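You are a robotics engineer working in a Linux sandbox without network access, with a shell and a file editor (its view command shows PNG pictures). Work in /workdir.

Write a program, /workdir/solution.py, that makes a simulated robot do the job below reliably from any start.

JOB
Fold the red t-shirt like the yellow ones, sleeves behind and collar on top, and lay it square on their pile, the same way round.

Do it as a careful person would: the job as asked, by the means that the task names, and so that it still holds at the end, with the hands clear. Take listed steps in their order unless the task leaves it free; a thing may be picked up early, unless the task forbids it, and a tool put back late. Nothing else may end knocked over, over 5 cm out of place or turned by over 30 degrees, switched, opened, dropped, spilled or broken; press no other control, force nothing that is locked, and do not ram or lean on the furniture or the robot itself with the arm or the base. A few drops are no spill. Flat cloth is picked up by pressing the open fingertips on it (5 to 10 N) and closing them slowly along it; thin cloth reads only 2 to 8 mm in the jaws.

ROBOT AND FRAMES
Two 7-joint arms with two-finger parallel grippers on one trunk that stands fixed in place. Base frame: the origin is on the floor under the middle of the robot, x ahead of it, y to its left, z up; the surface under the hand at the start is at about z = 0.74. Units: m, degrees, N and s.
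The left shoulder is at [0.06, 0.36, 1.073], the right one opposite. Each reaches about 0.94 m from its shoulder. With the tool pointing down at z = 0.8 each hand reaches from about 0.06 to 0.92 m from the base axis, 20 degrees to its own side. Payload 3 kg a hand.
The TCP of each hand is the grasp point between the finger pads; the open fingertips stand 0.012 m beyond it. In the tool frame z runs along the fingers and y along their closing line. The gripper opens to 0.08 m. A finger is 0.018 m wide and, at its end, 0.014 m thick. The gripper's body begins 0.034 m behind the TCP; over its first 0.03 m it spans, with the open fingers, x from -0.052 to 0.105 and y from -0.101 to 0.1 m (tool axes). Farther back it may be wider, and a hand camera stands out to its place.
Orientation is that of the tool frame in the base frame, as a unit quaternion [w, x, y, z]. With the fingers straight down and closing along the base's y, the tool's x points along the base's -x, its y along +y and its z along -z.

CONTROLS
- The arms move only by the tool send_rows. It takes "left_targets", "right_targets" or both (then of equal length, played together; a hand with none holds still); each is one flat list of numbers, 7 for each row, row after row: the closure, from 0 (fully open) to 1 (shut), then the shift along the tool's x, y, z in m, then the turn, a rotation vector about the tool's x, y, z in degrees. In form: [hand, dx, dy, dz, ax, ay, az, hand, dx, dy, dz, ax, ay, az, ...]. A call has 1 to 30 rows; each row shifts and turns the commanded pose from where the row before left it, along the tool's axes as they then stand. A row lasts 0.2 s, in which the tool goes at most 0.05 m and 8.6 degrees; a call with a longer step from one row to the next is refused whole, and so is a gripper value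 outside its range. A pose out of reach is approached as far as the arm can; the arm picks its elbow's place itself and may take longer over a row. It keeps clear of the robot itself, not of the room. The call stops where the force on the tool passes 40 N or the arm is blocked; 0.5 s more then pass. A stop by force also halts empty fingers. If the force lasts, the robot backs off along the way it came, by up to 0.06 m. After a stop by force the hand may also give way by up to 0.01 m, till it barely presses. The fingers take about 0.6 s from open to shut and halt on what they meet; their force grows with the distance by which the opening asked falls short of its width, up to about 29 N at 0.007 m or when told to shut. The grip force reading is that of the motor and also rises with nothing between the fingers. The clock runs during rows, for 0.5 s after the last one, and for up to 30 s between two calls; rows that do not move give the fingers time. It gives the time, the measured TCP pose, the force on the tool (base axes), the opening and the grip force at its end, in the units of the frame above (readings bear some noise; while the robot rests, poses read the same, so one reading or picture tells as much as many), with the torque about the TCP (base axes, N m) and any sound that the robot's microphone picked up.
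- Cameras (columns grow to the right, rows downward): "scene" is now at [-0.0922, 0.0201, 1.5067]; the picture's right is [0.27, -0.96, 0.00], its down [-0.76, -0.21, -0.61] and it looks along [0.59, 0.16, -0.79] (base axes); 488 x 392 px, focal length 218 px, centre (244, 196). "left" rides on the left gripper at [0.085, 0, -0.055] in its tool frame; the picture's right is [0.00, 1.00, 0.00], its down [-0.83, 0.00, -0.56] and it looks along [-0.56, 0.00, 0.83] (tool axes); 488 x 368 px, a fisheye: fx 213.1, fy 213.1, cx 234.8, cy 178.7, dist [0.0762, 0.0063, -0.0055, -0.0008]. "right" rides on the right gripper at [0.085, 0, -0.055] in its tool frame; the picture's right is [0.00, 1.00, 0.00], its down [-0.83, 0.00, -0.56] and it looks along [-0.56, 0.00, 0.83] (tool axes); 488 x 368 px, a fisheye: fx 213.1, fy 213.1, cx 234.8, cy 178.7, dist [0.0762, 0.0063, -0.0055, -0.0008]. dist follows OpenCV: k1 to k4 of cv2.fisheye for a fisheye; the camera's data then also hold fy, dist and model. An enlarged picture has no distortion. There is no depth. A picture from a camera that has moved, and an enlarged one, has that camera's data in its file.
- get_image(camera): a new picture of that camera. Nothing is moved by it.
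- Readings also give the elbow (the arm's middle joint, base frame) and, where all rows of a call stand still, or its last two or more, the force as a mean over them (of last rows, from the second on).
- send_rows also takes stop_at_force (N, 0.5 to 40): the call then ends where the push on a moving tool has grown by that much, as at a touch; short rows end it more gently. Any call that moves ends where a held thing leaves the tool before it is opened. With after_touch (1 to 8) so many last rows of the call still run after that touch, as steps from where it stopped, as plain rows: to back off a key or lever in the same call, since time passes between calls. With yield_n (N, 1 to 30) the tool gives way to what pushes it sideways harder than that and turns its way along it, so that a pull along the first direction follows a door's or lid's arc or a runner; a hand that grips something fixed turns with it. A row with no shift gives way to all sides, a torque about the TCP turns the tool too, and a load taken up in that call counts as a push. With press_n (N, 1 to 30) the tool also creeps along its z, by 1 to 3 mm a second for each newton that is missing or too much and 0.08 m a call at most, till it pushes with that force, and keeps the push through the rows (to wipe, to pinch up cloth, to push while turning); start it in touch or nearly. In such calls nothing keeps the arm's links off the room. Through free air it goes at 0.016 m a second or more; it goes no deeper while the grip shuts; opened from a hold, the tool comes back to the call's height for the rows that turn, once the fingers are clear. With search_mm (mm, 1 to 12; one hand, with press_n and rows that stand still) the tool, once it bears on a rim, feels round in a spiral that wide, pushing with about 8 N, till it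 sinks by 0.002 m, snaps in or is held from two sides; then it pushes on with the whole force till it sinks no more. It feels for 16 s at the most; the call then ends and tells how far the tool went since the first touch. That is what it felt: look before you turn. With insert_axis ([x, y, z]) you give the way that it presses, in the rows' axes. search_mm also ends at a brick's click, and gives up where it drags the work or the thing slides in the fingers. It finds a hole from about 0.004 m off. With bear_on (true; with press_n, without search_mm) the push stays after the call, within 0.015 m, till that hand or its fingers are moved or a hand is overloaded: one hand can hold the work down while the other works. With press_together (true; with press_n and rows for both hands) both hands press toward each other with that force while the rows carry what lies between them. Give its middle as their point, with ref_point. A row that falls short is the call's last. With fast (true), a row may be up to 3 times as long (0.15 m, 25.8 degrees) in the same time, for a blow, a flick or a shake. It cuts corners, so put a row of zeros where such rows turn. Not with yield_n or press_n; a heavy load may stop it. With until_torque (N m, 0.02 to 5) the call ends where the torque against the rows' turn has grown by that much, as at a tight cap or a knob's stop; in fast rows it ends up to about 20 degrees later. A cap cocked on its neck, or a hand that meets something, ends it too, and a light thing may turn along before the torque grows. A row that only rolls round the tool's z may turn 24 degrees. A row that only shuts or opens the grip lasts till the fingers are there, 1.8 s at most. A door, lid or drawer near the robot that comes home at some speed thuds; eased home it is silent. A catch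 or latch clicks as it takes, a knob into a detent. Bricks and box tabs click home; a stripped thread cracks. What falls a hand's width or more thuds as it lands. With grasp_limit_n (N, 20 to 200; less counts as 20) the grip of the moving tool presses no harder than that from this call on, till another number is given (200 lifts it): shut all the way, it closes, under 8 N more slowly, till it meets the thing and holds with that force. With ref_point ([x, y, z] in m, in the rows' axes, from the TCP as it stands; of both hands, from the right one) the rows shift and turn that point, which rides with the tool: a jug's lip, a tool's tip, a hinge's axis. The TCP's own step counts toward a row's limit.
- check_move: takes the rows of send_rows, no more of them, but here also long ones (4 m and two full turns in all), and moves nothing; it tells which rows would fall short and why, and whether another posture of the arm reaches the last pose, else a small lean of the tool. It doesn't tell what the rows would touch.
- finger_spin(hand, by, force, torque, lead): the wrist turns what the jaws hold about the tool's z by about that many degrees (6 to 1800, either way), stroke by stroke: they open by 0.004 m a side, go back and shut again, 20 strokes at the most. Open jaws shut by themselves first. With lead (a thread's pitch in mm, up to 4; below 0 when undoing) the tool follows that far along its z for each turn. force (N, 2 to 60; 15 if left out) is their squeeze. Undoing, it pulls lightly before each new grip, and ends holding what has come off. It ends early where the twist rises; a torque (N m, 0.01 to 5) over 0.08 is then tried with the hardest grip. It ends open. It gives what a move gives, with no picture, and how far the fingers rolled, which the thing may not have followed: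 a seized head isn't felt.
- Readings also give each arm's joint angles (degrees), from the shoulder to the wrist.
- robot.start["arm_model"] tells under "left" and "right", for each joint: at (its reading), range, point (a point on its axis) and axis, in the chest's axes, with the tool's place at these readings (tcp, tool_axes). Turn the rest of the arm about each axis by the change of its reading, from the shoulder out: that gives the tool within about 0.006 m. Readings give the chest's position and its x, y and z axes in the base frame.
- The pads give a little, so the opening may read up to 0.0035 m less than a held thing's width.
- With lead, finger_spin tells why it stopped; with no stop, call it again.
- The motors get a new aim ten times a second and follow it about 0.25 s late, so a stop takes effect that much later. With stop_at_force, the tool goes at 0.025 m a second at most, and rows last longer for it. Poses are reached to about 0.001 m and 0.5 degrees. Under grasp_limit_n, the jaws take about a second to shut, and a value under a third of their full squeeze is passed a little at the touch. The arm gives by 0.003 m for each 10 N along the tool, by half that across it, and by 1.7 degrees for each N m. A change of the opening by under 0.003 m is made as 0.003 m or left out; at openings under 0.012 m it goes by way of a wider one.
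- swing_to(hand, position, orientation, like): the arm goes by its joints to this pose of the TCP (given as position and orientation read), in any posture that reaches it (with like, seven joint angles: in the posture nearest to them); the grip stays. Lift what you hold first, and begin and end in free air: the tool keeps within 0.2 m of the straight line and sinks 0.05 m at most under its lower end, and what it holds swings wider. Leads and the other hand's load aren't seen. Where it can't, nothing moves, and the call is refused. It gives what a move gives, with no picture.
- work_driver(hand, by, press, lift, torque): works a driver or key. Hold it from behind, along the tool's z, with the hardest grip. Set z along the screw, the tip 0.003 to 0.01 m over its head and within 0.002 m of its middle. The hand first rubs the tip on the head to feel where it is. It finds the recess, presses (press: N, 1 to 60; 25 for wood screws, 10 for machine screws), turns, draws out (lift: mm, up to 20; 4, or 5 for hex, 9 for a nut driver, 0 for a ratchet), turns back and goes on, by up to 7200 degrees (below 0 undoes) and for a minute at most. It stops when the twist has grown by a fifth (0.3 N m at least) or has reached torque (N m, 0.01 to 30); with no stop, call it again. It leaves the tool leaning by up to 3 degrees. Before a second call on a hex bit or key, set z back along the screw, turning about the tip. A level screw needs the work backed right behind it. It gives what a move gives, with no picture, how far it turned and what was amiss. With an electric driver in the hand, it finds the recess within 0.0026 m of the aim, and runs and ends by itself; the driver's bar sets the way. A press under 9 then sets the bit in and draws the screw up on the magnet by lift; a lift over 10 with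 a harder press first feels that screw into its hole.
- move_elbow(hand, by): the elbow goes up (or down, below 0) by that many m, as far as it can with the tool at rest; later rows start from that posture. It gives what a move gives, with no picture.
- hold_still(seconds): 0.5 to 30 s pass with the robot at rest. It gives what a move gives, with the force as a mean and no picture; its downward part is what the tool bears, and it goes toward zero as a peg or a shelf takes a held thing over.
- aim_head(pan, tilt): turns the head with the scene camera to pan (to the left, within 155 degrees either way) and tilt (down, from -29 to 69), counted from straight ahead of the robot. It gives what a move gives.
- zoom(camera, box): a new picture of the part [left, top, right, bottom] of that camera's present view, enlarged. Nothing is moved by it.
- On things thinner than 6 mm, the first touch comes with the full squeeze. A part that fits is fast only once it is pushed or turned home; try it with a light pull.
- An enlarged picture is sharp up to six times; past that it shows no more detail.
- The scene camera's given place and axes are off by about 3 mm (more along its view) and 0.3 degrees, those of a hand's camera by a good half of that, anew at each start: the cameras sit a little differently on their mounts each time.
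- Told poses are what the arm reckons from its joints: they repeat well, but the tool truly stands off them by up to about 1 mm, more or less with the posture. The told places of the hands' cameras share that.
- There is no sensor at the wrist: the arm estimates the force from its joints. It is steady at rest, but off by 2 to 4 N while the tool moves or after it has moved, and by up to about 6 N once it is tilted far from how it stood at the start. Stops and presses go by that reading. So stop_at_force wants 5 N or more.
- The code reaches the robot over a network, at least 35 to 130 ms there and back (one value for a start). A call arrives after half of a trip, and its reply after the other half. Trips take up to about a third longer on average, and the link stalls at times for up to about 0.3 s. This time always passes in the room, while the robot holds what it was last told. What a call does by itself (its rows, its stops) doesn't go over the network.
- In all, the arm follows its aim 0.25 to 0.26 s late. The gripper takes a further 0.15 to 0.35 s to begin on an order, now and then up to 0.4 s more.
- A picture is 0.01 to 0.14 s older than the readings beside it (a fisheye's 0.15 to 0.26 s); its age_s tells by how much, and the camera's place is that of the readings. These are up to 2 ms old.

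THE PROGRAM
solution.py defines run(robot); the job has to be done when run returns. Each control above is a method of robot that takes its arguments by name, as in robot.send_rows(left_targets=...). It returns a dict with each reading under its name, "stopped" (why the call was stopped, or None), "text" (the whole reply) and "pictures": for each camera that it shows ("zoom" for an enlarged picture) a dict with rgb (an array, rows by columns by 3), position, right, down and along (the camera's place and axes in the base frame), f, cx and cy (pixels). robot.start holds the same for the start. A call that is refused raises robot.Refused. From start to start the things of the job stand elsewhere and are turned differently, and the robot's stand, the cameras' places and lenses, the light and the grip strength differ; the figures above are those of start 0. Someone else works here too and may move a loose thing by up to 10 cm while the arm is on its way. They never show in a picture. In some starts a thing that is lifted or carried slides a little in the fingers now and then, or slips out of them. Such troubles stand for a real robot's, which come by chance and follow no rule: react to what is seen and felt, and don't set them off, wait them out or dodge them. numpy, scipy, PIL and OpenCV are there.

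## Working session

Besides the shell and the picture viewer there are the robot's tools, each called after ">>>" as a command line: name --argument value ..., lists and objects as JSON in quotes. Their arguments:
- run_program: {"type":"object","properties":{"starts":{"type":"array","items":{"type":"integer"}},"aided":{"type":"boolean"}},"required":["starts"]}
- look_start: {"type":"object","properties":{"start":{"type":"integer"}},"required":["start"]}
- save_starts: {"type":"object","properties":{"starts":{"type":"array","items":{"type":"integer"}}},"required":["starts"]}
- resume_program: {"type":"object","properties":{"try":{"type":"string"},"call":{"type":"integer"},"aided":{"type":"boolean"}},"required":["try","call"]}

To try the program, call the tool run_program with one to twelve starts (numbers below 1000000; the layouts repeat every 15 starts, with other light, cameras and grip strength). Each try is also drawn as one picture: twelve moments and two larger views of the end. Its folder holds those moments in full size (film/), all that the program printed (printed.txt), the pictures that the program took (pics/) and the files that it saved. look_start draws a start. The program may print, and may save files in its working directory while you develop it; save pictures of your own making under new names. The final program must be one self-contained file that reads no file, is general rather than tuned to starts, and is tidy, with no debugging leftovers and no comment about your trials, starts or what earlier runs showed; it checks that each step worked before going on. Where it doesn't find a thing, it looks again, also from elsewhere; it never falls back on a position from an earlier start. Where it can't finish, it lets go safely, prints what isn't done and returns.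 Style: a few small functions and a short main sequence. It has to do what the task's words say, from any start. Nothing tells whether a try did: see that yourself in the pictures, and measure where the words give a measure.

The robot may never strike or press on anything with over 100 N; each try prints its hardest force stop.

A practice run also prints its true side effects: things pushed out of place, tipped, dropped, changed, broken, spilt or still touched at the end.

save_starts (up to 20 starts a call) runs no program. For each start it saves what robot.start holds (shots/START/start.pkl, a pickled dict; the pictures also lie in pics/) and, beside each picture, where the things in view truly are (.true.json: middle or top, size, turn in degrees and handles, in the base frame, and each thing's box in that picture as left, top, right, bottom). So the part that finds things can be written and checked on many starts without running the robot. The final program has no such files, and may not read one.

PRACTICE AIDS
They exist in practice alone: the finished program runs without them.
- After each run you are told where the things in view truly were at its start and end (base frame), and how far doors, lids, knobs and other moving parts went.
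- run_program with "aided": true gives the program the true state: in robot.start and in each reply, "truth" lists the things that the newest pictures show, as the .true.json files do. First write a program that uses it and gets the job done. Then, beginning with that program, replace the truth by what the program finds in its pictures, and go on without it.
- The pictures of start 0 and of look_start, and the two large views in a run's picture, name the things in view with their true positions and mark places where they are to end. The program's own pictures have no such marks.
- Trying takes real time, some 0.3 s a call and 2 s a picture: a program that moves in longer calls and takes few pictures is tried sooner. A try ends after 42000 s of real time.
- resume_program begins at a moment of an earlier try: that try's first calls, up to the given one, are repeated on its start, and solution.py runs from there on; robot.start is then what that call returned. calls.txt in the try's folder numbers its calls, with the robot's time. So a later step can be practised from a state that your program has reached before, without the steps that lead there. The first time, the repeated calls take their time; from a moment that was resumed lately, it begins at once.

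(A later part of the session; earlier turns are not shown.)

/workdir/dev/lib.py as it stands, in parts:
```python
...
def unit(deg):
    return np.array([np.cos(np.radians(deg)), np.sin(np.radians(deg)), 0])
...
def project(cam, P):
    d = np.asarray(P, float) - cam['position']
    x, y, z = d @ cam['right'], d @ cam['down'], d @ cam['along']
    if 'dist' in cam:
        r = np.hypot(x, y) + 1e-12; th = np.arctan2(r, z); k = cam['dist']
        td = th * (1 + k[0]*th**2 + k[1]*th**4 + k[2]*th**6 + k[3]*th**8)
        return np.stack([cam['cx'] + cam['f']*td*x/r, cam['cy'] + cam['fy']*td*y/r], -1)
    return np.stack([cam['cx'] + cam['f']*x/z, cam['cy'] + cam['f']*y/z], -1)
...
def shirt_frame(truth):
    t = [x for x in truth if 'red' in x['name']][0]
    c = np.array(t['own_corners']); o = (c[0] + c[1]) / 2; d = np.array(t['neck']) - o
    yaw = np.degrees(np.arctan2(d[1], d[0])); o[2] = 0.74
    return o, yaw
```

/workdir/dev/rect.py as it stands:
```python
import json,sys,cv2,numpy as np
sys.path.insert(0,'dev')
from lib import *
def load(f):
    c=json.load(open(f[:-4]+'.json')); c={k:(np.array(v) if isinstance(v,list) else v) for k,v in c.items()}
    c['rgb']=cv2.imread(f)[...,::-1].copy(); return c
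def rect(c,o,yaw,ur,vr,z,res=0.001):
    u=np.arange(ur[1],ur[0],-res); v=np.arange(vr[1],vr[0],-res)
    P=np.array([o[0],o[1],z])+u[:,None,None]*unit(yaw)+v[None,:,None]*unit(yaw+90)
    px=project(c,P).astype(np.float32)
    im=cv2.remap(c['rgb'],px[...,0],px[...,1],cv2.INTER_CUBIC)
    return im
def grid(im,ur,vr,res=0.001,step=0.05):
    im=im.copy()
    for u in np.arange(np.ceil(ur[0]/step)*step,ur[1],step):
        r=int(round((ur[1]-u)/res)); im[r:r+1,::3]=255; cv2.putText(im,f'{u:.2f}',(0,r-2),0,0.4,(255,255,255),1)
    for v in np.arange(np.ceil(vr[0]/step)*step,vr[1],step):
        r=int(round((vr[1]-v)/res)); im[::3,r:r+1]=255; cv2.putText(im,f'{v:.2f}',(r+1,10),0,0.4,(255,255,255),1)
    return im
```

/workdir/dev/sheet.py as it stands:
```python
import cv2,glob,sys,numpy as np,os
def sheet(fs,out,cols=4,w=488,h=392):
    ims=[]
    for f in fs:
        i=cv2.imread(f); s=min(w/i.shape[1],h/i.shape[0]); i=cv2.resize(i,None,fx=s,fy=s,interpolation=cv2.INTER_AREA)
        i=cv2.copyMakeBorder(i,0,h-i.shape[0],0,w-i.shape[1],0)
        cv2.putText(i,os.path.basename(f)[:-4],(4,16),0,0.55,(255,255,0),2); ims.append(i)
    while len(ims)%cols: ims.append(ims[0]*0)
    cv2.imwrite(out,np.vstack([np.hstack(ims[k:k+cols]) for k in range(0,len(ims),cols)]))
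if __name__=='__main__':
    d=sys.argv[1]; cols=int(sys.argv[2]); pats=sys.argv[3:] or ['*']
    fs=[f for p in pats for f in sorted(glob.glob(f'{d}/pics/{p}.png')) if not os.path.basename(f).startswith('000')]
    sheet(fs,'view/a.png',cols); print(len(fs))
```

>>> run_program --starts '[1,2,3]' --aided true

```text
start 1: the program ran to its end; ended at 36 s after 22 calls; force stops 0; side effects: none; picture: runs/005_start1/film.png
truly, at the start (base frame, m): small red t-shirt middle [0.494, 0.025, 0.742], its own corners (two of the hem, then the upper outer ends) [[0.241, -0.106, 0.742], [0.289, 0.223, 0.742], [0.644, 0.258, 0.743], [0.571, -0.241, 0.743]], the middle of its top edge [0.695, -0.004, 0.742], 100% lying open; folded yellow t-shirt middle [0.403, -0.41, 0.771], turned -74.0 degrees; folded yellow t-shirt middle [0.413, -0.398, 0.75], turned -77.0 degrees
truly, at the end (base frame, m): small red t-shirt middle [0.489, 0.031, 0.747], its own corners (two of the hem, then the upper outer ends) [[0.286, -0.075, 0.748], [0.271, 0.08, 0.751], [0.589, -0.043, 0.757], [0.591, 0.111, 0.758]], the middle of its top edge [0.689, 0.008, 0.742], 50% lying open; folded yellow t-shirt middle [0.403, -0.41, 0.771], turned -74.0 degrees; folded yellow t-shirt middle [0.413, -0.398, 0.75], turned -77.0 degrees
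 0.764 ] F=[0.2, 0.5, 0.3] w=0.0035 g=4.1 q=[47.9, 29.3, 12.8, 133.4, -18.6, 19.1, 85.0]
355.38021993637085
[released] t=13.2 stop=None 
    left p=[ 0.5511 -0.0563  0.8742] F=[-1.5, -0.5, 1.2] w=0.0205 g=0.0 q=[25.5, 31.7, 16.0, 105.7, -12.1, 44.3, 9.5] 
    right p=[0.2805 0.0528 0.874 ] F=[0.4, -1.4, 0.3] w=0.0195 g=0.1 q=[38.9, 7.8, 22.2, 143.5, -5.4, 29.6, 74.0]
454.998482465744
[parked] t=16.1 stop=None 
    left p=[0.4941 0.2464 1.0102] F=[0.1, -0.1, 0.4] w=0.0205 g=0.0 q=[7.8, -12.4, 6.8, 142.0, 1.8, 50.6, 4.7] 
    right p=[ 0.4316 -0.1881  1.0108] F=[0.4, -0.9, -1.1] w=0.0195 g=0.0 q=[21.8, -19.6, 3.0, 149.2, 1.5, 50.2, 31.8]
464.48176646232605
{'name': 'small red t-shirt', 'centre': [0.487, -0.005, 0.744], 'corners': [[0.238, -0.099, 0.742], [0.568, -0.236, 0.742], [0.704, 0.072, 0.745], [0.276, 0.146, 0.744]], 'top_z': 0.763, 'own_corners': [[0.238, -0.099, 0.742], [0.27, 0.069, 0.756], [0.587, -0.063, 0.753], [0.568, -0.236, 0.742]], 'lies_open': 0.78, 'neck': [0.692, 0.001, 0.742]}
[0.2629 0.0656 0.74  ] -8.58756529637499
[pinched] t=22.4 stop=None 
    left p=[ 0.2582 -0.0877  0.7546] F=[0.6, -2.1, 5.4] w=0.0 g=0.2 q=[44.5, 30.4, 16.9, 135.3, -30.2, 17.4, 79.9] 
    right p=[ 0.5425 -0.204   0.754 ] F=[0.7, -1.6, 6.9] w=0.0032 g=31.2 q=[18.0, 30.1, -0.1, 133.2, -0.4, 16.7, 56.9]
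578.5517454147339
[down] t=25.6 stop=None 
    left p=[0.2744 0.0346 0.7648] F=[0.3, 2.1, 1.3] w=0.0 g=0.1 q=[36.2, 20.1, 13.1, 153.5, -32.0, 8.3, 71.9] 
    right p=[0.5825 0.062  0.7643] F=[0.6, -0.6, 1.7] w=0.0032 g=30.9 q=[28.6, 47.7, 11.2, 95.8, -13.6, 38.0, 25.8]
653.3316345214844
[released] t=33.3 stop=None 
    left p=[0.2799 0.0741 0.8747] F=[0.6, 0.0, -0.6] w=0.0198 g=0.2 q=[17.3, -9.6, 38.5, 163.0, 14.2, 25.3, 34.0] 
    right p=[0.5678 0.0988 0.8739] F=[0.5, -0.7, -0.9] w=0.0202 g=0.1 q=[30.5, 37.8, 13.5, 94.7, -11.0, 48.9, 27.3]
811.594658613205
[parked] t=36.3 stop=None 
    left p=[0.4938 0.2535 1.01  ] F=[-0.5, 0.2, -0.6] w=0.0198 g=0.1 q=[0.4, -13.0, 13.3, 142.4, 3.8, 50.5, 2.4] 
    right p=[ 0.4279 -0.1817  1.0103] F=[1.1, 1.3, -0.8] w=0.0202 g=0.0 q=[18.0, -19.6, 7.9, 149.0, 3.3, 50.6, 31.7]
821.0013089179993
{'name': 'small red t-shirt', 'centre': [0.489, 0.031, 0.747], 'corners': [[0.286, -0.075, 0.748], [0.683, -0.062, 0.748], [0.695, 0.086, 0.751], [0.274, 0.142, 0.742]], 'top_z': 0.77, 'own_corners': [[0.286, -0.075, 0.748], [0.271, 0.08, 0.751], [0.589, -0.043, 0.757], [0.591, 0.111, 0.758]], 'lies_open': 0.5, 'neck': [0.689, 0.008, 0.742]}

start 2: the program ran to its end; ended at 35 s after 22 calls; force stops 0; side effects: none; picture: runs/005_start2/film.png
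truly, at the start (base frame, m): small red t-shirt middle [0.553, -0.068, 0.742], its own corners (two of the hem, then the upper outer ends) [[0.325, -0.238, 0.742], [0.319, 0.095, 0.742], [0.663, 0.187, 0.743], [0.672, -0.318, 0.743]], the middle of its top edge [0.756, -0.064, 0.742], 100% lying open; folded yellow t-shirt middle [0.497, -0.513, 0.771], turned -85.0 degrees; folded yellow t-shirt middle [0.509, -0.505, 0.75], turned -87.0 degrees
truly, at the end (base frame, m): small red t-shirt middle [0.548, -0.071, 0.747], its own corners (two of the hem, then the upper outer ends) [[0.318, -0.122, 0.747], [0.326, -0.04, 0.761], [0.652, -0.137, 0.758], [0.647, 0.003, 0.766]], the middle of its top edge [0.751, -0.064, 0.742], 48% lying open; folded yellow t-shirt middle [0.497, -0.513, 0.771], turned -85.0 degrees; folded yellow t-shirt middle [0.509, -0.505, 0.75], turned -87.0 degrees
026 g=27.3 q=[17.4, 26.3, 21.7, 152.9, -21.5, -6.6, 57.0]
370.028600692749
[released] t=17.2 stop=None 
    left p=[ 0.6236 -0.1394  0.8749] F=[0.7, 0.4, 1.4] w=0.0205 g=0.0 q=[40.1, 61.2, 8.3, 50.2, -18.0, 80.5, 20.6] 
    right p=[ 0.3373 -0.0748  0.8747] F=[0.2, -0.7, -2.1] w=0.0195 g=0.1 q=[-59.5, 18.5, 92.6, 161.6, -28.8, 13.0, 58.9]
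606.4647431373596
[parked] t=19.7 stop=None 
    left p=[0.5181 0.152  1.0098] F=[0.0, 2.4, 2.0] w=0.0205 g=0.0 q=[18.8, -3.3, 5.4, 132.1, 1.0, 51.2, 24.8] 
    right p=[ 0.526  -0.2884  1.0089] F=[-0.1, -0.9, -0.8] w=0.0195 g=0.0 q=[-93.4, 32.8, 106.0, 136.0, -36.7, 59.8, 35.0]
616.2603013515472
{'name': 'small red t-shirt', 'centre': [0.55, -0.101, 0.745], 'corners': [[0.322, -0.232, 0.742], [0.67, -0.313, 0.742], [0.767, -0.004, 0.742], [0.318, 0.016, 0.743]], 'top_z': 0.78, 'own_corners': [[0.322, -0.232, 0.742], [0.325, -0.043, 0.754], [0.659, -0.142, 0.748], [0.67, -0.313, 0.742]], 'lies_open': 0.76, 'neck': [0.753, -0.059, 0.742]}
[ 0.3195 -0.0655  0.74  ] 0.855500133248942
[pinched] t=26.0 stop=None 
    left p=[ 0.3377 -0.214   0.7552] F=[-0.9, -2.4, 6.2] w=0.0 g=0.4 q=[51.4, 44.6, 12.8, 104.4, -16.5, 32.7, 75.5] 
    right p=[ 0.6407 -0.2848  0.7546] F=[0.0, -1.8, 7.4] w=0.0026 g=18.0 q=[-35.2, 49.8, 41.6, 113.0, -54.0, 38.9, 70.7]
701.2561635971069
[down] t=29.3 stop=None 
    left p=[ 0.3359 -0.096   0.7663] F=[0.2, 2.0, 3.1] w=0.0 g=0.0 q=[45.0, 31.5, 11.8, 128.0, -17.0, 22.2, 71.8] 
    right p=[ 0.6345 -0.0165  0.7641] F=[-0.8, -0.7, -0.1] w=0.0026 g=17.9 q=[-10.8, 63.8, 50.2, 92.6, -58.8, 53.7, 30.8]
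778.0478045940399
[released] t=32.6 stop=None 
    left p=[ 0.3353 -0.055   0.8758] F=[3.3, 0.0, 0.6] w=0.02 g=0.0 q=[36.9, 11.4, 18.9, 137.8, -7.4, 31.9, 62.7] 
    right p=[0.6143 0.0174 0.874 ] F=[0.5, -1.2, -1.1] w=0.0195 g=0.0 q=[-12.5, 54.7, 58.6, 95.4, -52.3, 61.6, 31.9]
843.8843393325806
[parked] t=34.9 stop=None 
    left p=[0.5163 0.1565 1.0105] F=[1.5, 0.4, 1.5] w=0.02 g=0.0 q=[18.9, -3.9, 5.1, 132.7, 0.5, 51.1, 24.3] 
    right p=[ 0.5225 -0.2822  1.0097] F=[0.5, -1.2, -1.1] w=0.0195 g=0.0 q=[-92.4, 34.2, 106.2, 136.1, -38.1, 60.8, 37.1]
849.4549481868744
{'name': 'small red t-shirt', 'centre': [0.548, -0.071, 0.747], 'corners': [[0.318, 0.012, 0.742], [0.322, -0.164, 0.75], [0.753, -0.136, 0.743], [0.766, -0.009, 0.742]], 'top_z': 0.766, 'own_corners': [[0.318, -0.122, 0.747], [0.326, -0.04, 0.761], [0.652, -0.137, 0.758], [0.647, 0.003, 0.766]], 'lies_open': 0.48, 'neck': [0.751, -0.064, 0.742]}

start 3: the program ran to its end; ended at 41 s after 22 calls; force stops 0; side effects: none; picture: runs/005_start3/film.png
truly, at the start (base frame, m): small red t-shirt middle [0.502, 0.029, 0.742], its own corners (two of the hem, then the upper outer ends) [[0.297, -0.17, 0.742], [0.249, 0.16, 0.742], [0.579, 0.295, 0.743], [0.653, -0.204, 0.743]], the middle of its top edge [0.703, 0.059, 0.742], 100% lying open; folded yellow t-shirt middle [0.521, -0.341, 0.771], turned -80.0 degrees; folded yellow t-shirt middle [0.532, -0.329, 0.75], turned -82.0 degrees
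truly, at the end (base frame, m): small red t-shirt middle [0.495, 0.028, 0.748], its own corners (two of the hem, then the upper outer ends) [[0.273, -0.014, 0.755], [0.268, 0.016, 0.758], [0.599, -0.009, 0.764], [0.589, 0.093, 0.778]], the middle of its top edge [0.696, 0.059, 0.742], 46% lying open; folded yellow t-shirt middle [0.521, -0.341, 0.771], turned -80.0 degrees; folded yellow t-shirt middle [0.532, -0.329, 0.75], turned -82.0 degrees
5, 3.1] w=0.0041 g=20.8 q=[46.0, 24.4, 11.2, 142.8, -19.4, 14.1, 66.5]
364.3724100589752
[released] t=17.2 stop=None 
    left p=[ 0.5778 -0.0388  0.8738] F=[-2.0, 0.6, -0.7] w=0.0204 g=0.1 q=[20.8, 33.8, 18.6, 102.8, -14.2, 46.1, 24.9] 
    right p=[ 0.2895 -0.0123  0.8764] F=[-1.9, 2.5, 0.4] w=0.0201 g=0.1 q=[33.2, -0.1, 23.4, 153.3, 0.0, 26.9, 48.1]
593.8894603252411
[parked] t=19.6 stop=None 
    left p=[0.4378 0.2417 1.01  ] F=[-2.5, -0.4, -0.1] w=0.0204 g=0.0 q=[4.4, -22.2, 13.1, 151.0, 6.3, 51.0, 21.0] 
    right p=[ 0.5015 -0.1931  1.0121] F=[-0.6, 2.0, 0.8] w=0.0201 g=0.0 q=[17.1, -8.7, 3.7, 138.0, 0.0, 50.6, 12.4]
601.2745900154114
{'name': 'small red t-shirt', 'centre': [0.503, -0.006, 0.744], 'corners': [[0.259, 0.078, 0.751], [0.293, -0.162, 0.742], [0.649, -0.198, 0.742], [0.706, 0.121, 0.742]], 'top_z': 0.762, 'own_corners': [[0.293, -0.162, 0.742], [0.278, -0.001, 0.755], [0.609, -0.047, 0.755], [0.649, -0.198, 0.742]], 'lies_open': 0.75, 'neck': [0.699, 0.065, 0.742]}
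[0.2693 0.0028 0.74  ] 8.18396417184812
[pinched] t=26.0 stop=None 
    left p=[ 0.3061 -0.1374  0.7549] F=[-1.3, -0.7, 6.4] w=0.0024 g=20.8 q=[40.1, 37.3, 20.8, 122.1, -30.5, 25.5, 92.9] 
    right p=[ 0.6166 -0.1672  0.755 ] F=[-2.3, -2.0, 6.6] w=0.002 g=20.6 q=[19.0, 37.9, 0.1, 116.3, -0.3, 25.6, 41.2]
688.178787946701
[down] t=29.5 stop=None 
    left p=[ 0.29   -0.0301  0.7642] F=[-1.2, 1.2, 0.2] w=0.002 g=21.3 q=[42.3, 27.2, 6.8, 148.2, -35.8, -9.4, 92.4] 
    right p=[0.5814 0.0875 0.7676] F=[-0.6, 1.3, 2.4] w=0.002 g=21.1 q=[38.0, 53.2, 6.6, 82.0, -21.2, 55.4, 18.3]
773.6824696063995
[released] t=37.9 stop=None 
    left p=[0.2842 0.0096 0.8741] F=[-1.8, 0.4, -0.1] w=0.0201 g=0.0 q=[-38.6, 13.4, 85.2, 159.9, -32.4, 8.1, 85.1] 
    right p=[0.5571 0.1184 0.8772] F=[-0.4, 1.2, 1.5] w=0.0201 g=0.2 q=[39.9, 43.3, 8.7, 82.2, -18.9, 65.7, 18.1]
932.7372076511383
[parked] t=40.9 stop=None 
    left p=[0.4355 0.2486 1.0095] F=[-0.7, 1.1, 0.4] w=0.0201 g=0.0 q=[-98.5, 47.7, 118.0, 148.7, -45.2, 66.6, 59.7] 
    right p=[ 0.4981 -0.185   1.01  ] F=[-1.8, 1.9, 0.6] w=0.0201 g=0.0 q=[20.0, -8.4, 1.8, 137.9, 0.0, 50.6, 13.8]
941.2065460681915
{'name': 'small red t-shirt', 'centre': [0.495, 0.028, 0.748], 'corners': [[0.259, 0.081, 0.747], [0.281, -0.082, 0.742], [0.72, 0.008, 0.742], [0.704, 0.115, 0.742]], 'top_z': 0.78, 'own_corners': [[0.273, -0.014, 0.755], [0.268, 0.016, 0.758], [0.599, -0.009, 0.764], [0.589, 0.093, 0.778]], 'lies_open': 0.46, 'neck': [0.696, 0.059, 0.742]}
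```

```bash
cd /workdir; python3 - <<'EOF'
import sys,glob; sys.path.insert(0,'dev')
from sheet import sheet
fs=[]
for s in (1,2,3):
    z=sorted(glob.glob(f'runs/005_start{s}/pics/*zoom.png')); fs+=z
sheet(fs,'view/a.png',5,w=390,h=330)
EOF
grep -A2 -h -E "pinched|down" runs/005_start*/printed.txt | grep -v '^--'
```

```text
[pinched] t=6.1 stop=None 
    left p=[0.6141 0.2282 0.7547] F=[-1.3, 2.3, 7.1] w=0.0058 g=5.8 q=[12.5, 36.0, 0.8, 120.4, -1.3, 23.6, 36.2] 
    right p=[0.3013 0.1982 0.754 ] F=[0.3, 1.0, 7.7] w=0.0035 g=4.9 q=[52.7, 41.3, 13.2, 111.3, -18.4, 29.2, 87.2]
[down] t=9.3 stop=None 
    left p=[ 0.5748 -0.0254  0.7649] F=[-0.1, -0.1, 0.2] w=0.0054 g=5.0 q=[24.6, 43.9, 12.6, 103.6, -15.7, 34.0, 8.4] 
    right p=[0.2863 0.0916 0.764 ] F=[0.2, 0.5, 0.3] w=0.0035 g=4.1 q=[47.9, 29.3, 12.8, 133.4, -18.6, 19.1, 85.0]
[pinched] t=22.4 stop=None 
    left p=[ 0.2582 -0.0877  0.7546] F=[0.6, -2.1, 5.4] w=0.0 g=0.2 q=[44.5, 30.4, 16.9, 135.3, -30.2, 17.4, 79.9] 
    right p=[ 0.5425 -0.204   0.754 ] F=[0.7, -1.6, 6.9] w=0.0032 g=31.2 q=[18.0, 30.1, -0.1, 133.2, -0.4, 16.7, 56.9]
[down] t=25.6 stop=None 
    left p=[0.2744 0.0346 0.7648] F=[0.3, 2.1, 1.3] w=0.0 g=0.1 q=[36.2, 20.1, 13.1, 153.5, -32.0, 8.3, 71.9] 
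    right p=[0.5825 0.062  0.7643] F=[0.6, -0.6, 1.7] w=0.0032 g=30.9 q=[28.6, 47.7, 11.2, 95.8, -13.6, 38.0, 25.8]
[pinched] t=5.9 stop=None 
    left p=[0.6397 0.1509 0.7552] F=[-0.7, 6.2, 6.9] w=0.0038 g=27.0 q=[18.4, 41.0, 1.4, 110.0, -2.0, 28.8, 52.2] 
    right p=[0.3354 0.0717 0.7546] F=[0.2, 2.0, 7.4] w=0.0027 g=26.8 q=[38.0, 32.1, 15.9, 131.3, -25.4, 19.3, 74.5]
[down] t=9.3 stop=None 
    left p=[ 0.6427 -0.1034  0.7653] F=[1.7, 0.4, 4.4] w=0.0035 g=27.1 q=[36.8, 68.0, 7.6, 54.2, -19.3, 69.1, 19.9] 
    right p=[ 0.337  -0.035   0.7653] F=[0.6, -1.9, 0.3] w=0.0026 g=27.3 q=[17.4, 26.3, 21.7, 152.9, -21.5, -6.6, 57.0]
[pinched] t=26.0 stop=None 
    left p=[ 0.3377 -0.214   0.7552] F=[-0.9, -2.4, 6.2] w=0.0 g=0.4 q=[51.4, 44.6, 12.8, 104.4, -16.5, 32.7, 75.5] 
    right p=[ 0.6407 -0.2848  0.7546] F=[0.0, -1.8, 7.4] w=0.0026 g=18.0 q=[-35.2, 49.8, 41.6, 113.0, -54.0, 38.9, 70.7]
[down] t=29.3 stop=None 
    left p=[ 0.3359 -0.096   0.7663] F=[0.2, 2.0, 3.1] w=0.0 g=0.0 q=[45.0, 31.5, 11.8, 128.0, -17.0, 22.2, 71.8] 
    right p=[ 0.6345 -0.0165  0.7641] F=[-0.8, -0.7, -0.1] w=0.0026 g=17.9 q=[-10.8, 63.8, 50.2, 92.6, -58.8, 53.7, 30.8]
[pinched] t=6.2 stop=None 
    left p=[0.5603 0.2554 0.7546] F=[-3.1, 3.2, 7.2] w=0.0034 g=20.7 q=[7.0, 30.4, 3.9, 132.6, -6.2, 16.7, 54.7] 
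    right p=[0.2682 0.1345 0.7548] F=[-0.3, 4.0, 6.9] w=0.0041 g=20.8 q=[52.3, 33.6, 12.5, 126.9, -18.9, 21.0, 71.9]
[down] t=9.6 stop=None 
    left p=[0.596  0.0068 0.7648] F=[-1.8, -0.2, 0.7] w=0.0034 g=20.8 q=[18.7, 44.4, 15.1, 103.2, -18.5, 35.2, 23.4] 
    right p=[0.2823 0.0377 0.7658] F=[-2.5, 2.5, 3.1] w=0.0041 g=20.8 q=[46.0, 24.4, 11.2, 142.8, -19.4, 14.1, 66.5]
[pinched] t=26.0 stop=None 
    left p=[ 0.3061 -0.1374  0.7549] F=[-1.3, -0.7, 6.4] w=0.0024 g=20.8 q=[40.1, 37.3, 20.8, 122.1, -30.5, 25.5, 92.9] 
    right p=[ 0.6166 -0.1672  0.755 ] F=[-2.3, -2.0, 6.6] w=0.002 g=20.6 q=[19.0, 37.9, 0.1, 116.3, -0.3, 25.6, 41.2]
[down] t=29.5 stop=None 
    left p=[ 0.29   -0.0301  0.7642] F=[-1.2, 1.2, 0.2] w=0.002 g=21.3 q=[42.3, 27.2, 6.8, 148.2, -35.8, -9.4, 92.4] 
    right p=[0.5814 0.0875 0.7676] F=[-0.6, 1.3, 2.4] w=0.002 g=21.1 q=[38.0, 53.2, 6.6, 82.0, -21.2, 55.4, 18.3]
```

View /workdir/view/a.png

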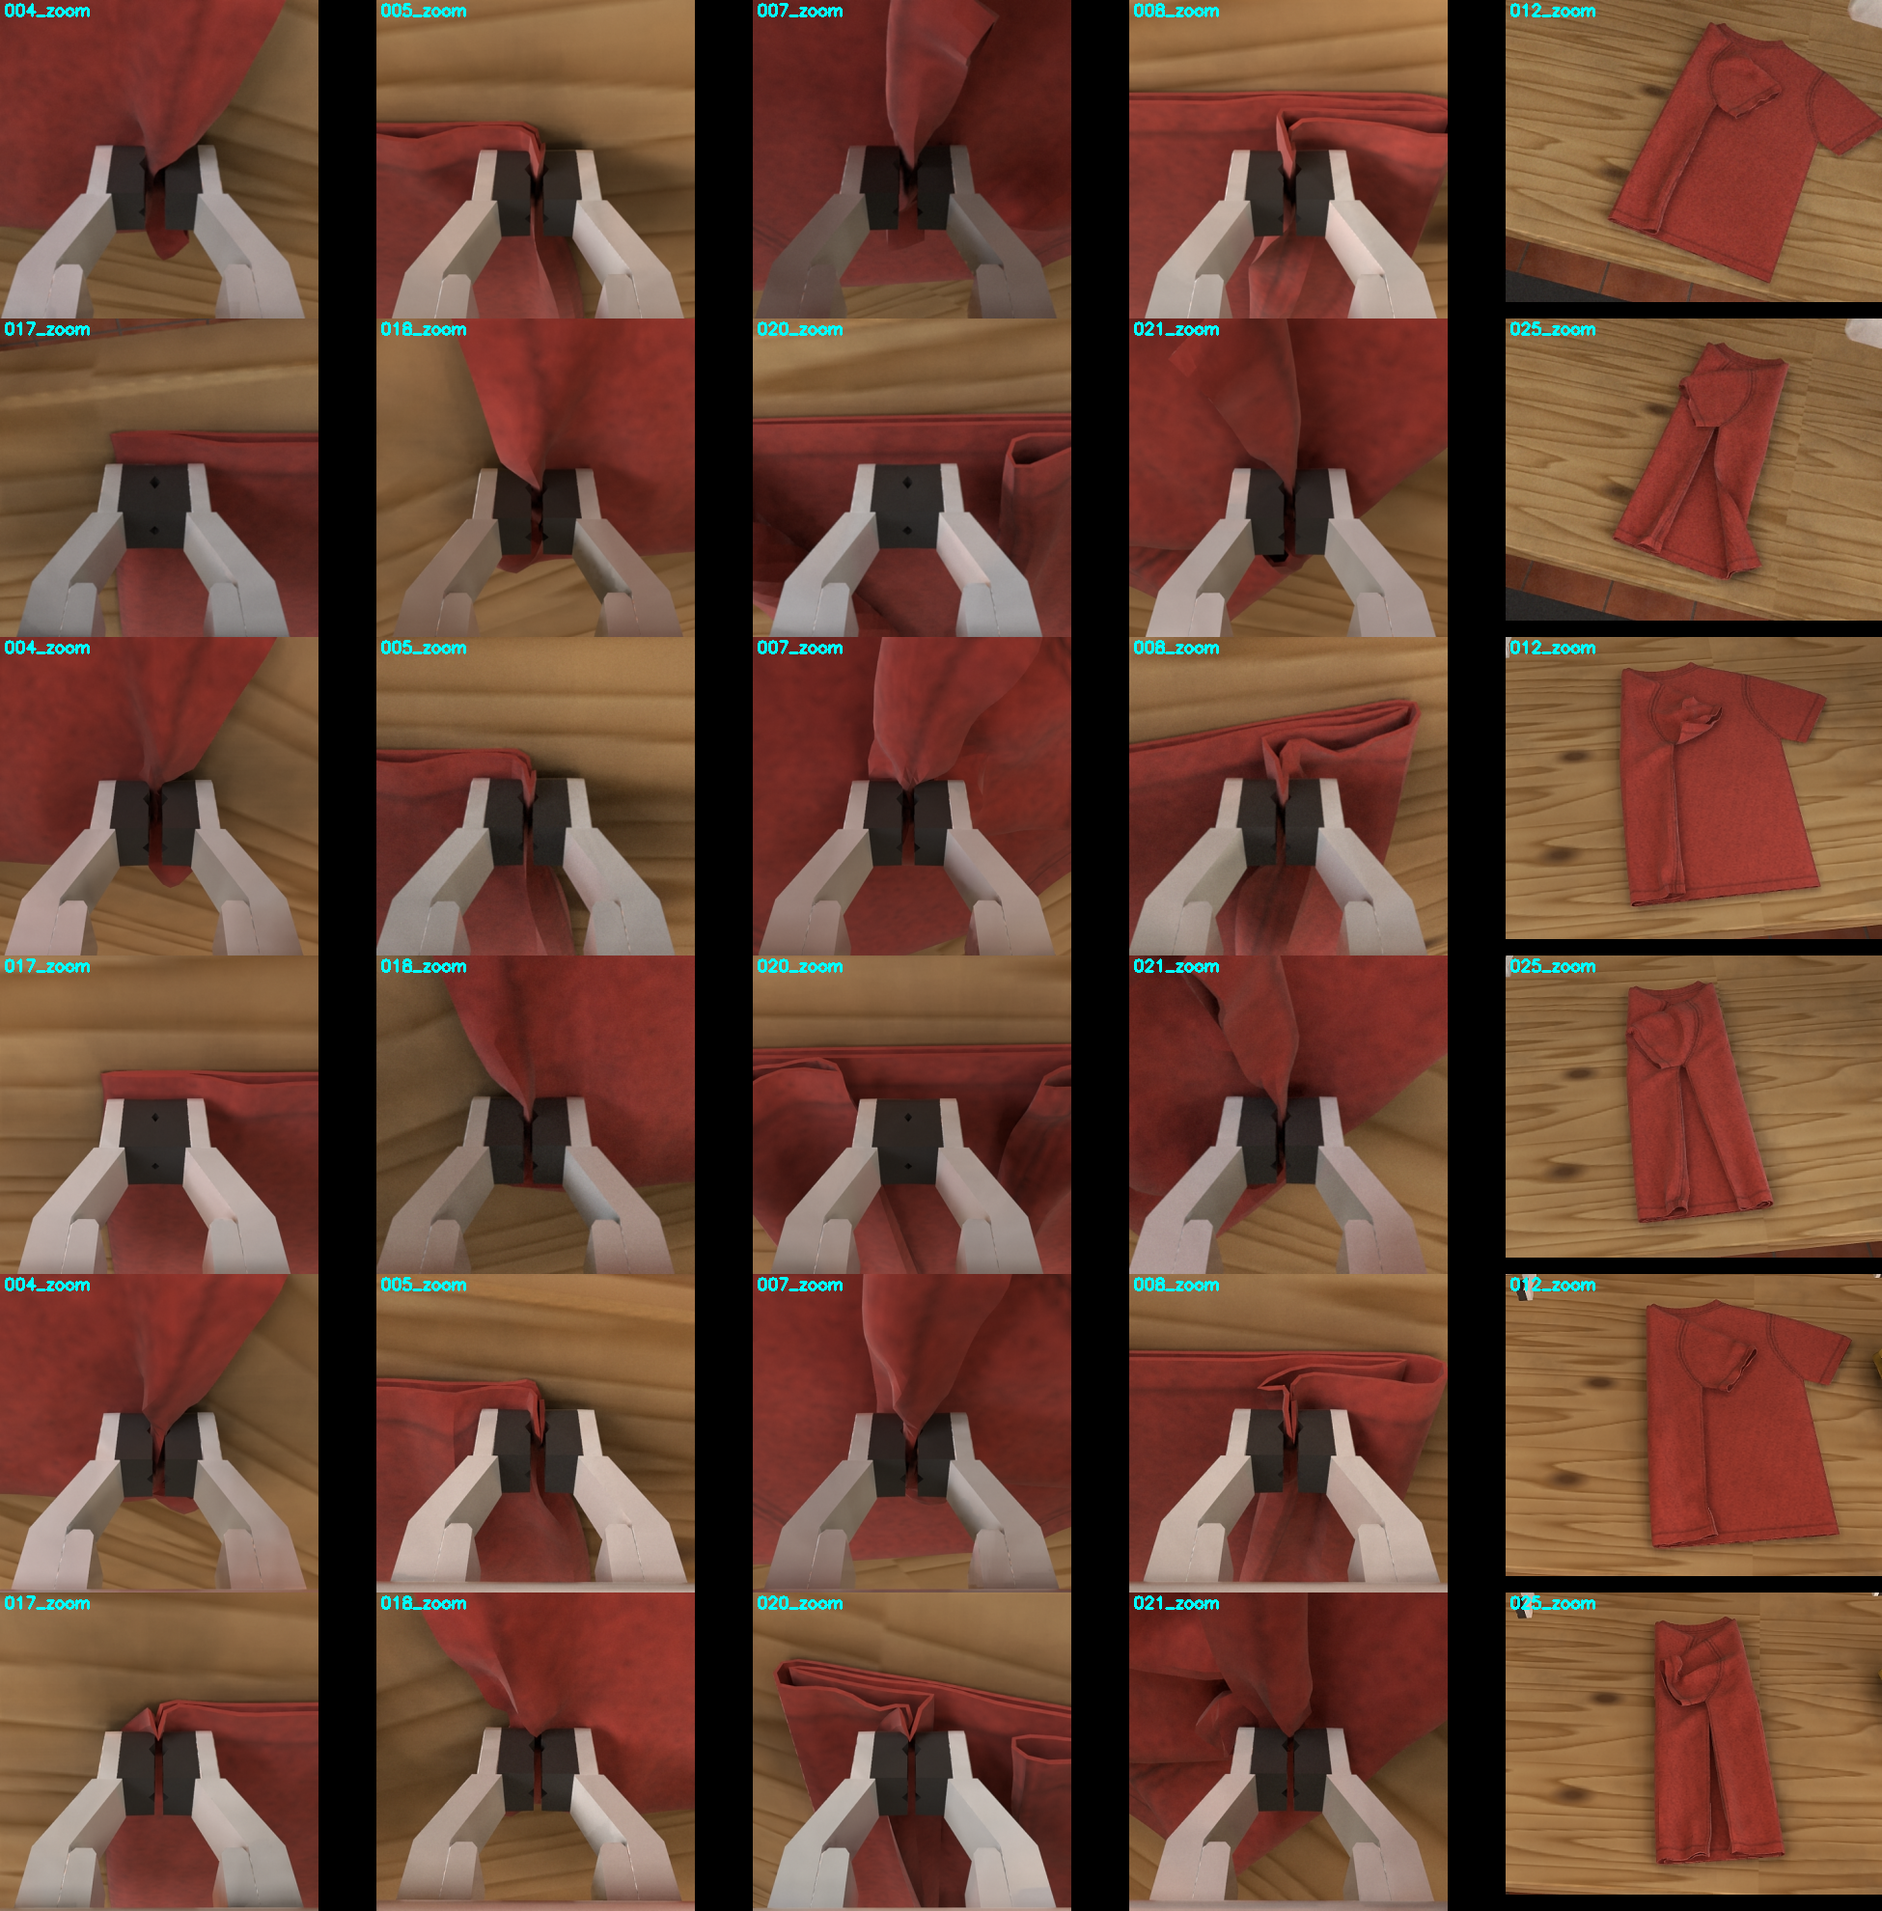

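```bash
cd /workdir; cat > dev/col.py <<'EOF'
import sys,pickle,json; sys.path.insert(0,'dev')
from rect import *
necks=[]
for i in range(15):
    d=pickle.load(open(f'shots/{i}/start.pkl','rb')); T=json.load(open(f'shots/{i}/pics/000_scene.true.json'))['things']
    o,yaw=shirt_frame(T); line=f'{i:2d} yaw {yaw:5.1f} pile {T[1]["yaw"]+90:5.1f} '
    best=None
    for n,c in d['pictures'].items():
        def col(p):
            px=project(c,np.array(p)); x,y=np.round(px).astype(int)
            if not(20<x<468 and 8<y<(230 if n!='scene' else 380)): return '  -       '
            v=np.median(c['rgb'][y-4:y+5,x-4:x+5].reshape(-1,3),0); return f'{v[1]/v[0]:.2f},{v[2]/v[1]:.2f} '
        line+=f'| {n[0]} R '+col(o+0.36*unit(yaw))+'Y '+col(T[1]['centre'])+'W '+col(o+0.45*unit(yaw)+0.2*unit(yaw-90)*(1 if n!='left' else -1))
    print(line)
    ims=[rect(d['pictures'][n],o,yaw,(0.33,0.47),(-0.1,0.1),0.743,0.001) for n in ('left','right','scene')]
    necks.append(np.vstack(ims))
necks.append(necks[0]*0)
cv2.imwrite('view/a.png',np.vstack([np.hstack(necks[:8]),np.hstack(necks[8:])])[...,::-1])
EOF
python3 dev/col.py
```

```text
 0 yaw   7.1 pile -15.0 | s R 0.39,0.79 Y 0.79,0.40 W 0.75,0.62 | r R 0.38,0.79 Y 0.78,0.38 W 0.75,0.61 | l R 0.40,0.80 Y   -       W   -       
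 1 yaw  -8.3 pile  16.0 | s R 0.39,0.85 Y 0.82,0.43 W 0.74,0.62 | r R 0.38,0.81 Y 0.78,0.41 W 0.71,0.60 | l R 0.39,0.84 Y   -       W 0.74,0.63 
 2 yaw   1.0 pile   5.0 | s R 0.39,0.84 Y 0.80,0.41 W 0.74,0.62 | r R 0.38,0.80 Y 0.78,0.41 W 0.73,0.61 | l R 0.38,0.84 Y   -       W 0.72,0.64 
 3 yaw   8.5 pile  10.0 | s R 0.37,0.80 Y 0.77,0.40 W 0.71,0.61 | r R 0.37,0.77 Y 0.77,0.39 W 0.72,0.61 | l R 0.38,0.83 Y   -       W 0.72,0.61 
 4 yaw -10.6 pile   7.0 | s R 0.39,0.85 Y 0.79,0.43 W 0.74,0.63 | r R 0.40,0.86 Y 0.81,0.45 W 0.76,0.65 | l R 0.41,0.86 Y   -       W 0.75,0.60 
 5 yaw   5.2 pile  10.0 | s R 0.40,0.87 Y 0.79,0.42 W 0.76,0.65 | r R 0.38,0.83 Y 0.76,0.43 W 0.72,0.63 | l R 0.39,0.86 Y   -       W 0.77,0.65 
 6 yaw   7.3 pile  12.0 | s R 0.37,0.82 Y 0.78,0.41 W 0.73,0.63 | r R 0.41,0.86 Y 0.84,0.43 W   -       | l R 0.39,0.81 Y   -       W 0.74,0.63 
 7 yaw  23.4 pile  24.0 | s R 0.39,0.83 Y 0.77,0.41 W 0.71,0.60 | r R 0.43,0.82 Y 0.82,0.41 W 0.76,0.60 | l R 0.38,0.84 Y   -       W 0.76,0.65 
 8 yaw   6.5 pile  25.0 | s R 0.41,0.86 Y 0.84,0.44 W 0.79,0.65 | r R 0.42,0.86 Y 0.87,0.45 W 0.82,0.65 | l R 0.41,0.85 Y   -       W 0.76,0.63 
 9 yaw   0.9 pile  24.0 | s R 0.37,0.80 Y 0.74,0.40 W 0.70,0.57 | r R 0.40,0.82 Y 0.78,0.40 W 0.71,0.56 | l R 0.38,0.83 Y   -       W 0.72,0.61 
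10 yaw  -2.5 pile -18.0 | s R 0.40,0.86 Y 0.81,0.44 W 0.75,0.64 | r R 0.35,0.84 Y   -       W 0.66,0.59 | l R 0.40,0.87 Y   -       W 0.72,0.62 
11 yaw  -8.3 pile -31.0 | s R 0.39,0.81 Y 0.78,0.40 W 0.72,0.59 | r R 0.37,0.84 Y 0.79,0.41 W 0.72,0.64 | l R 0.38,0.83 Y   -       W 0.72,0.62 
12 yaw   2.0 pile  11.0 | s R 0.41,0.84 Y 0.82,0.43 W 0.76,0.66 | r R 0.40,0.84 Y 0.80,0.43 W   -       | l R 0.37,0.81 Y   -       W 0.72,0.61 
13 yaw  -2.8 pile  12.0 | s R 0.37,0.85 Y 0.75,0.41 W 0.70,0.65 | r R 0.37,0.85 Y 0.77,0.40 W 0.73,0.64 | l R 0.39,0.84 Y   -       W 0.71,0.64 
14 yaw  -1.8 pile -21.0 | s R 0.41,0.90 Y 0.82,0.44 W 0.79,0.67 | r R 0.41,0.89 Y 0.81,0.46 W 0.77,0.67 | l R 0.40,0.86 Y   -       W 0.72,0.62 
```

View /workdir/view/a.png

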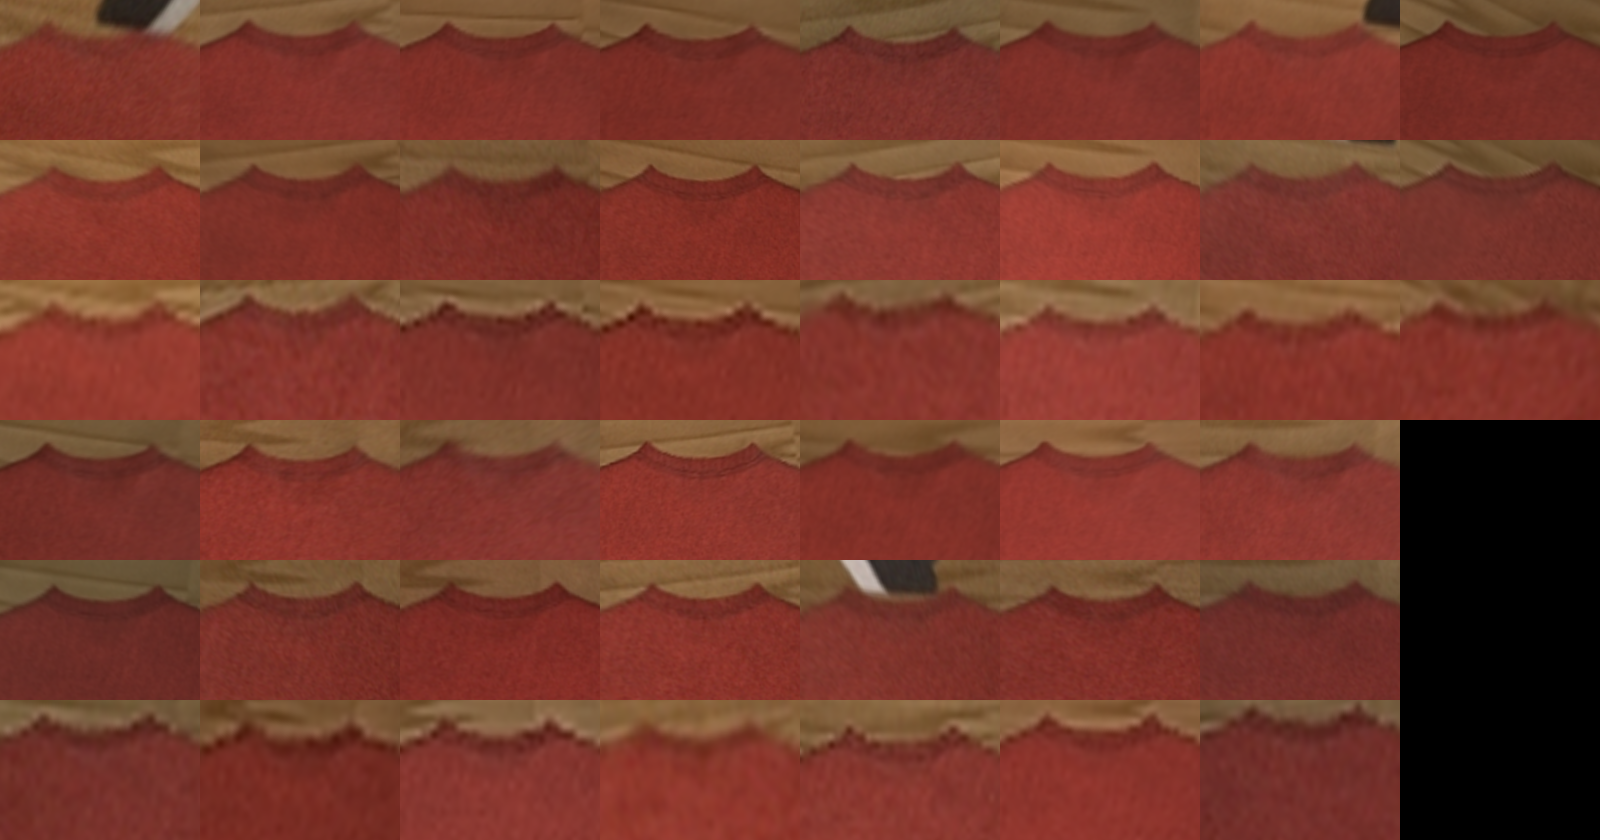

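```bash
cd /workdir; cat > dev/m1.py <<'EOF'
import sys,glob; sys.path.insert(0,'dev')
from rect import *
import re,ast
rows=[]
for k in (0,1):
  ims=[]
  for s in (1,2,3):
    z=sorted(glob.glob(f'runs/005_start{s}/pics/*zoom.png'))
    txt=open(f'runs/005_start{s}/printed.txt').read()
    m=re.search(r'\[ ?(0\.\d+) +(-?0\.\d+) +0\.74 +\] (-?[\d.]+)',txt); o=np.array([float(m[1]),float(m[2])]); yaw=float(m[3])
    ur,vr=(-0.04,0.48),((-0.28,0.14) if k==0 else (-0.21,0.21))
    ims.append(grid(rect(load(z[4+5*k]),o,yaw,ur,vr,0.745,0.001),ur,vr)[:520,:420])
  rows.append(np.hstack(ims))
cv2.imwrite('view/a.png',np.vstack(rows)[...,::-1])
EOF
python3 dev/m1.py
```

```text
(no output)
```

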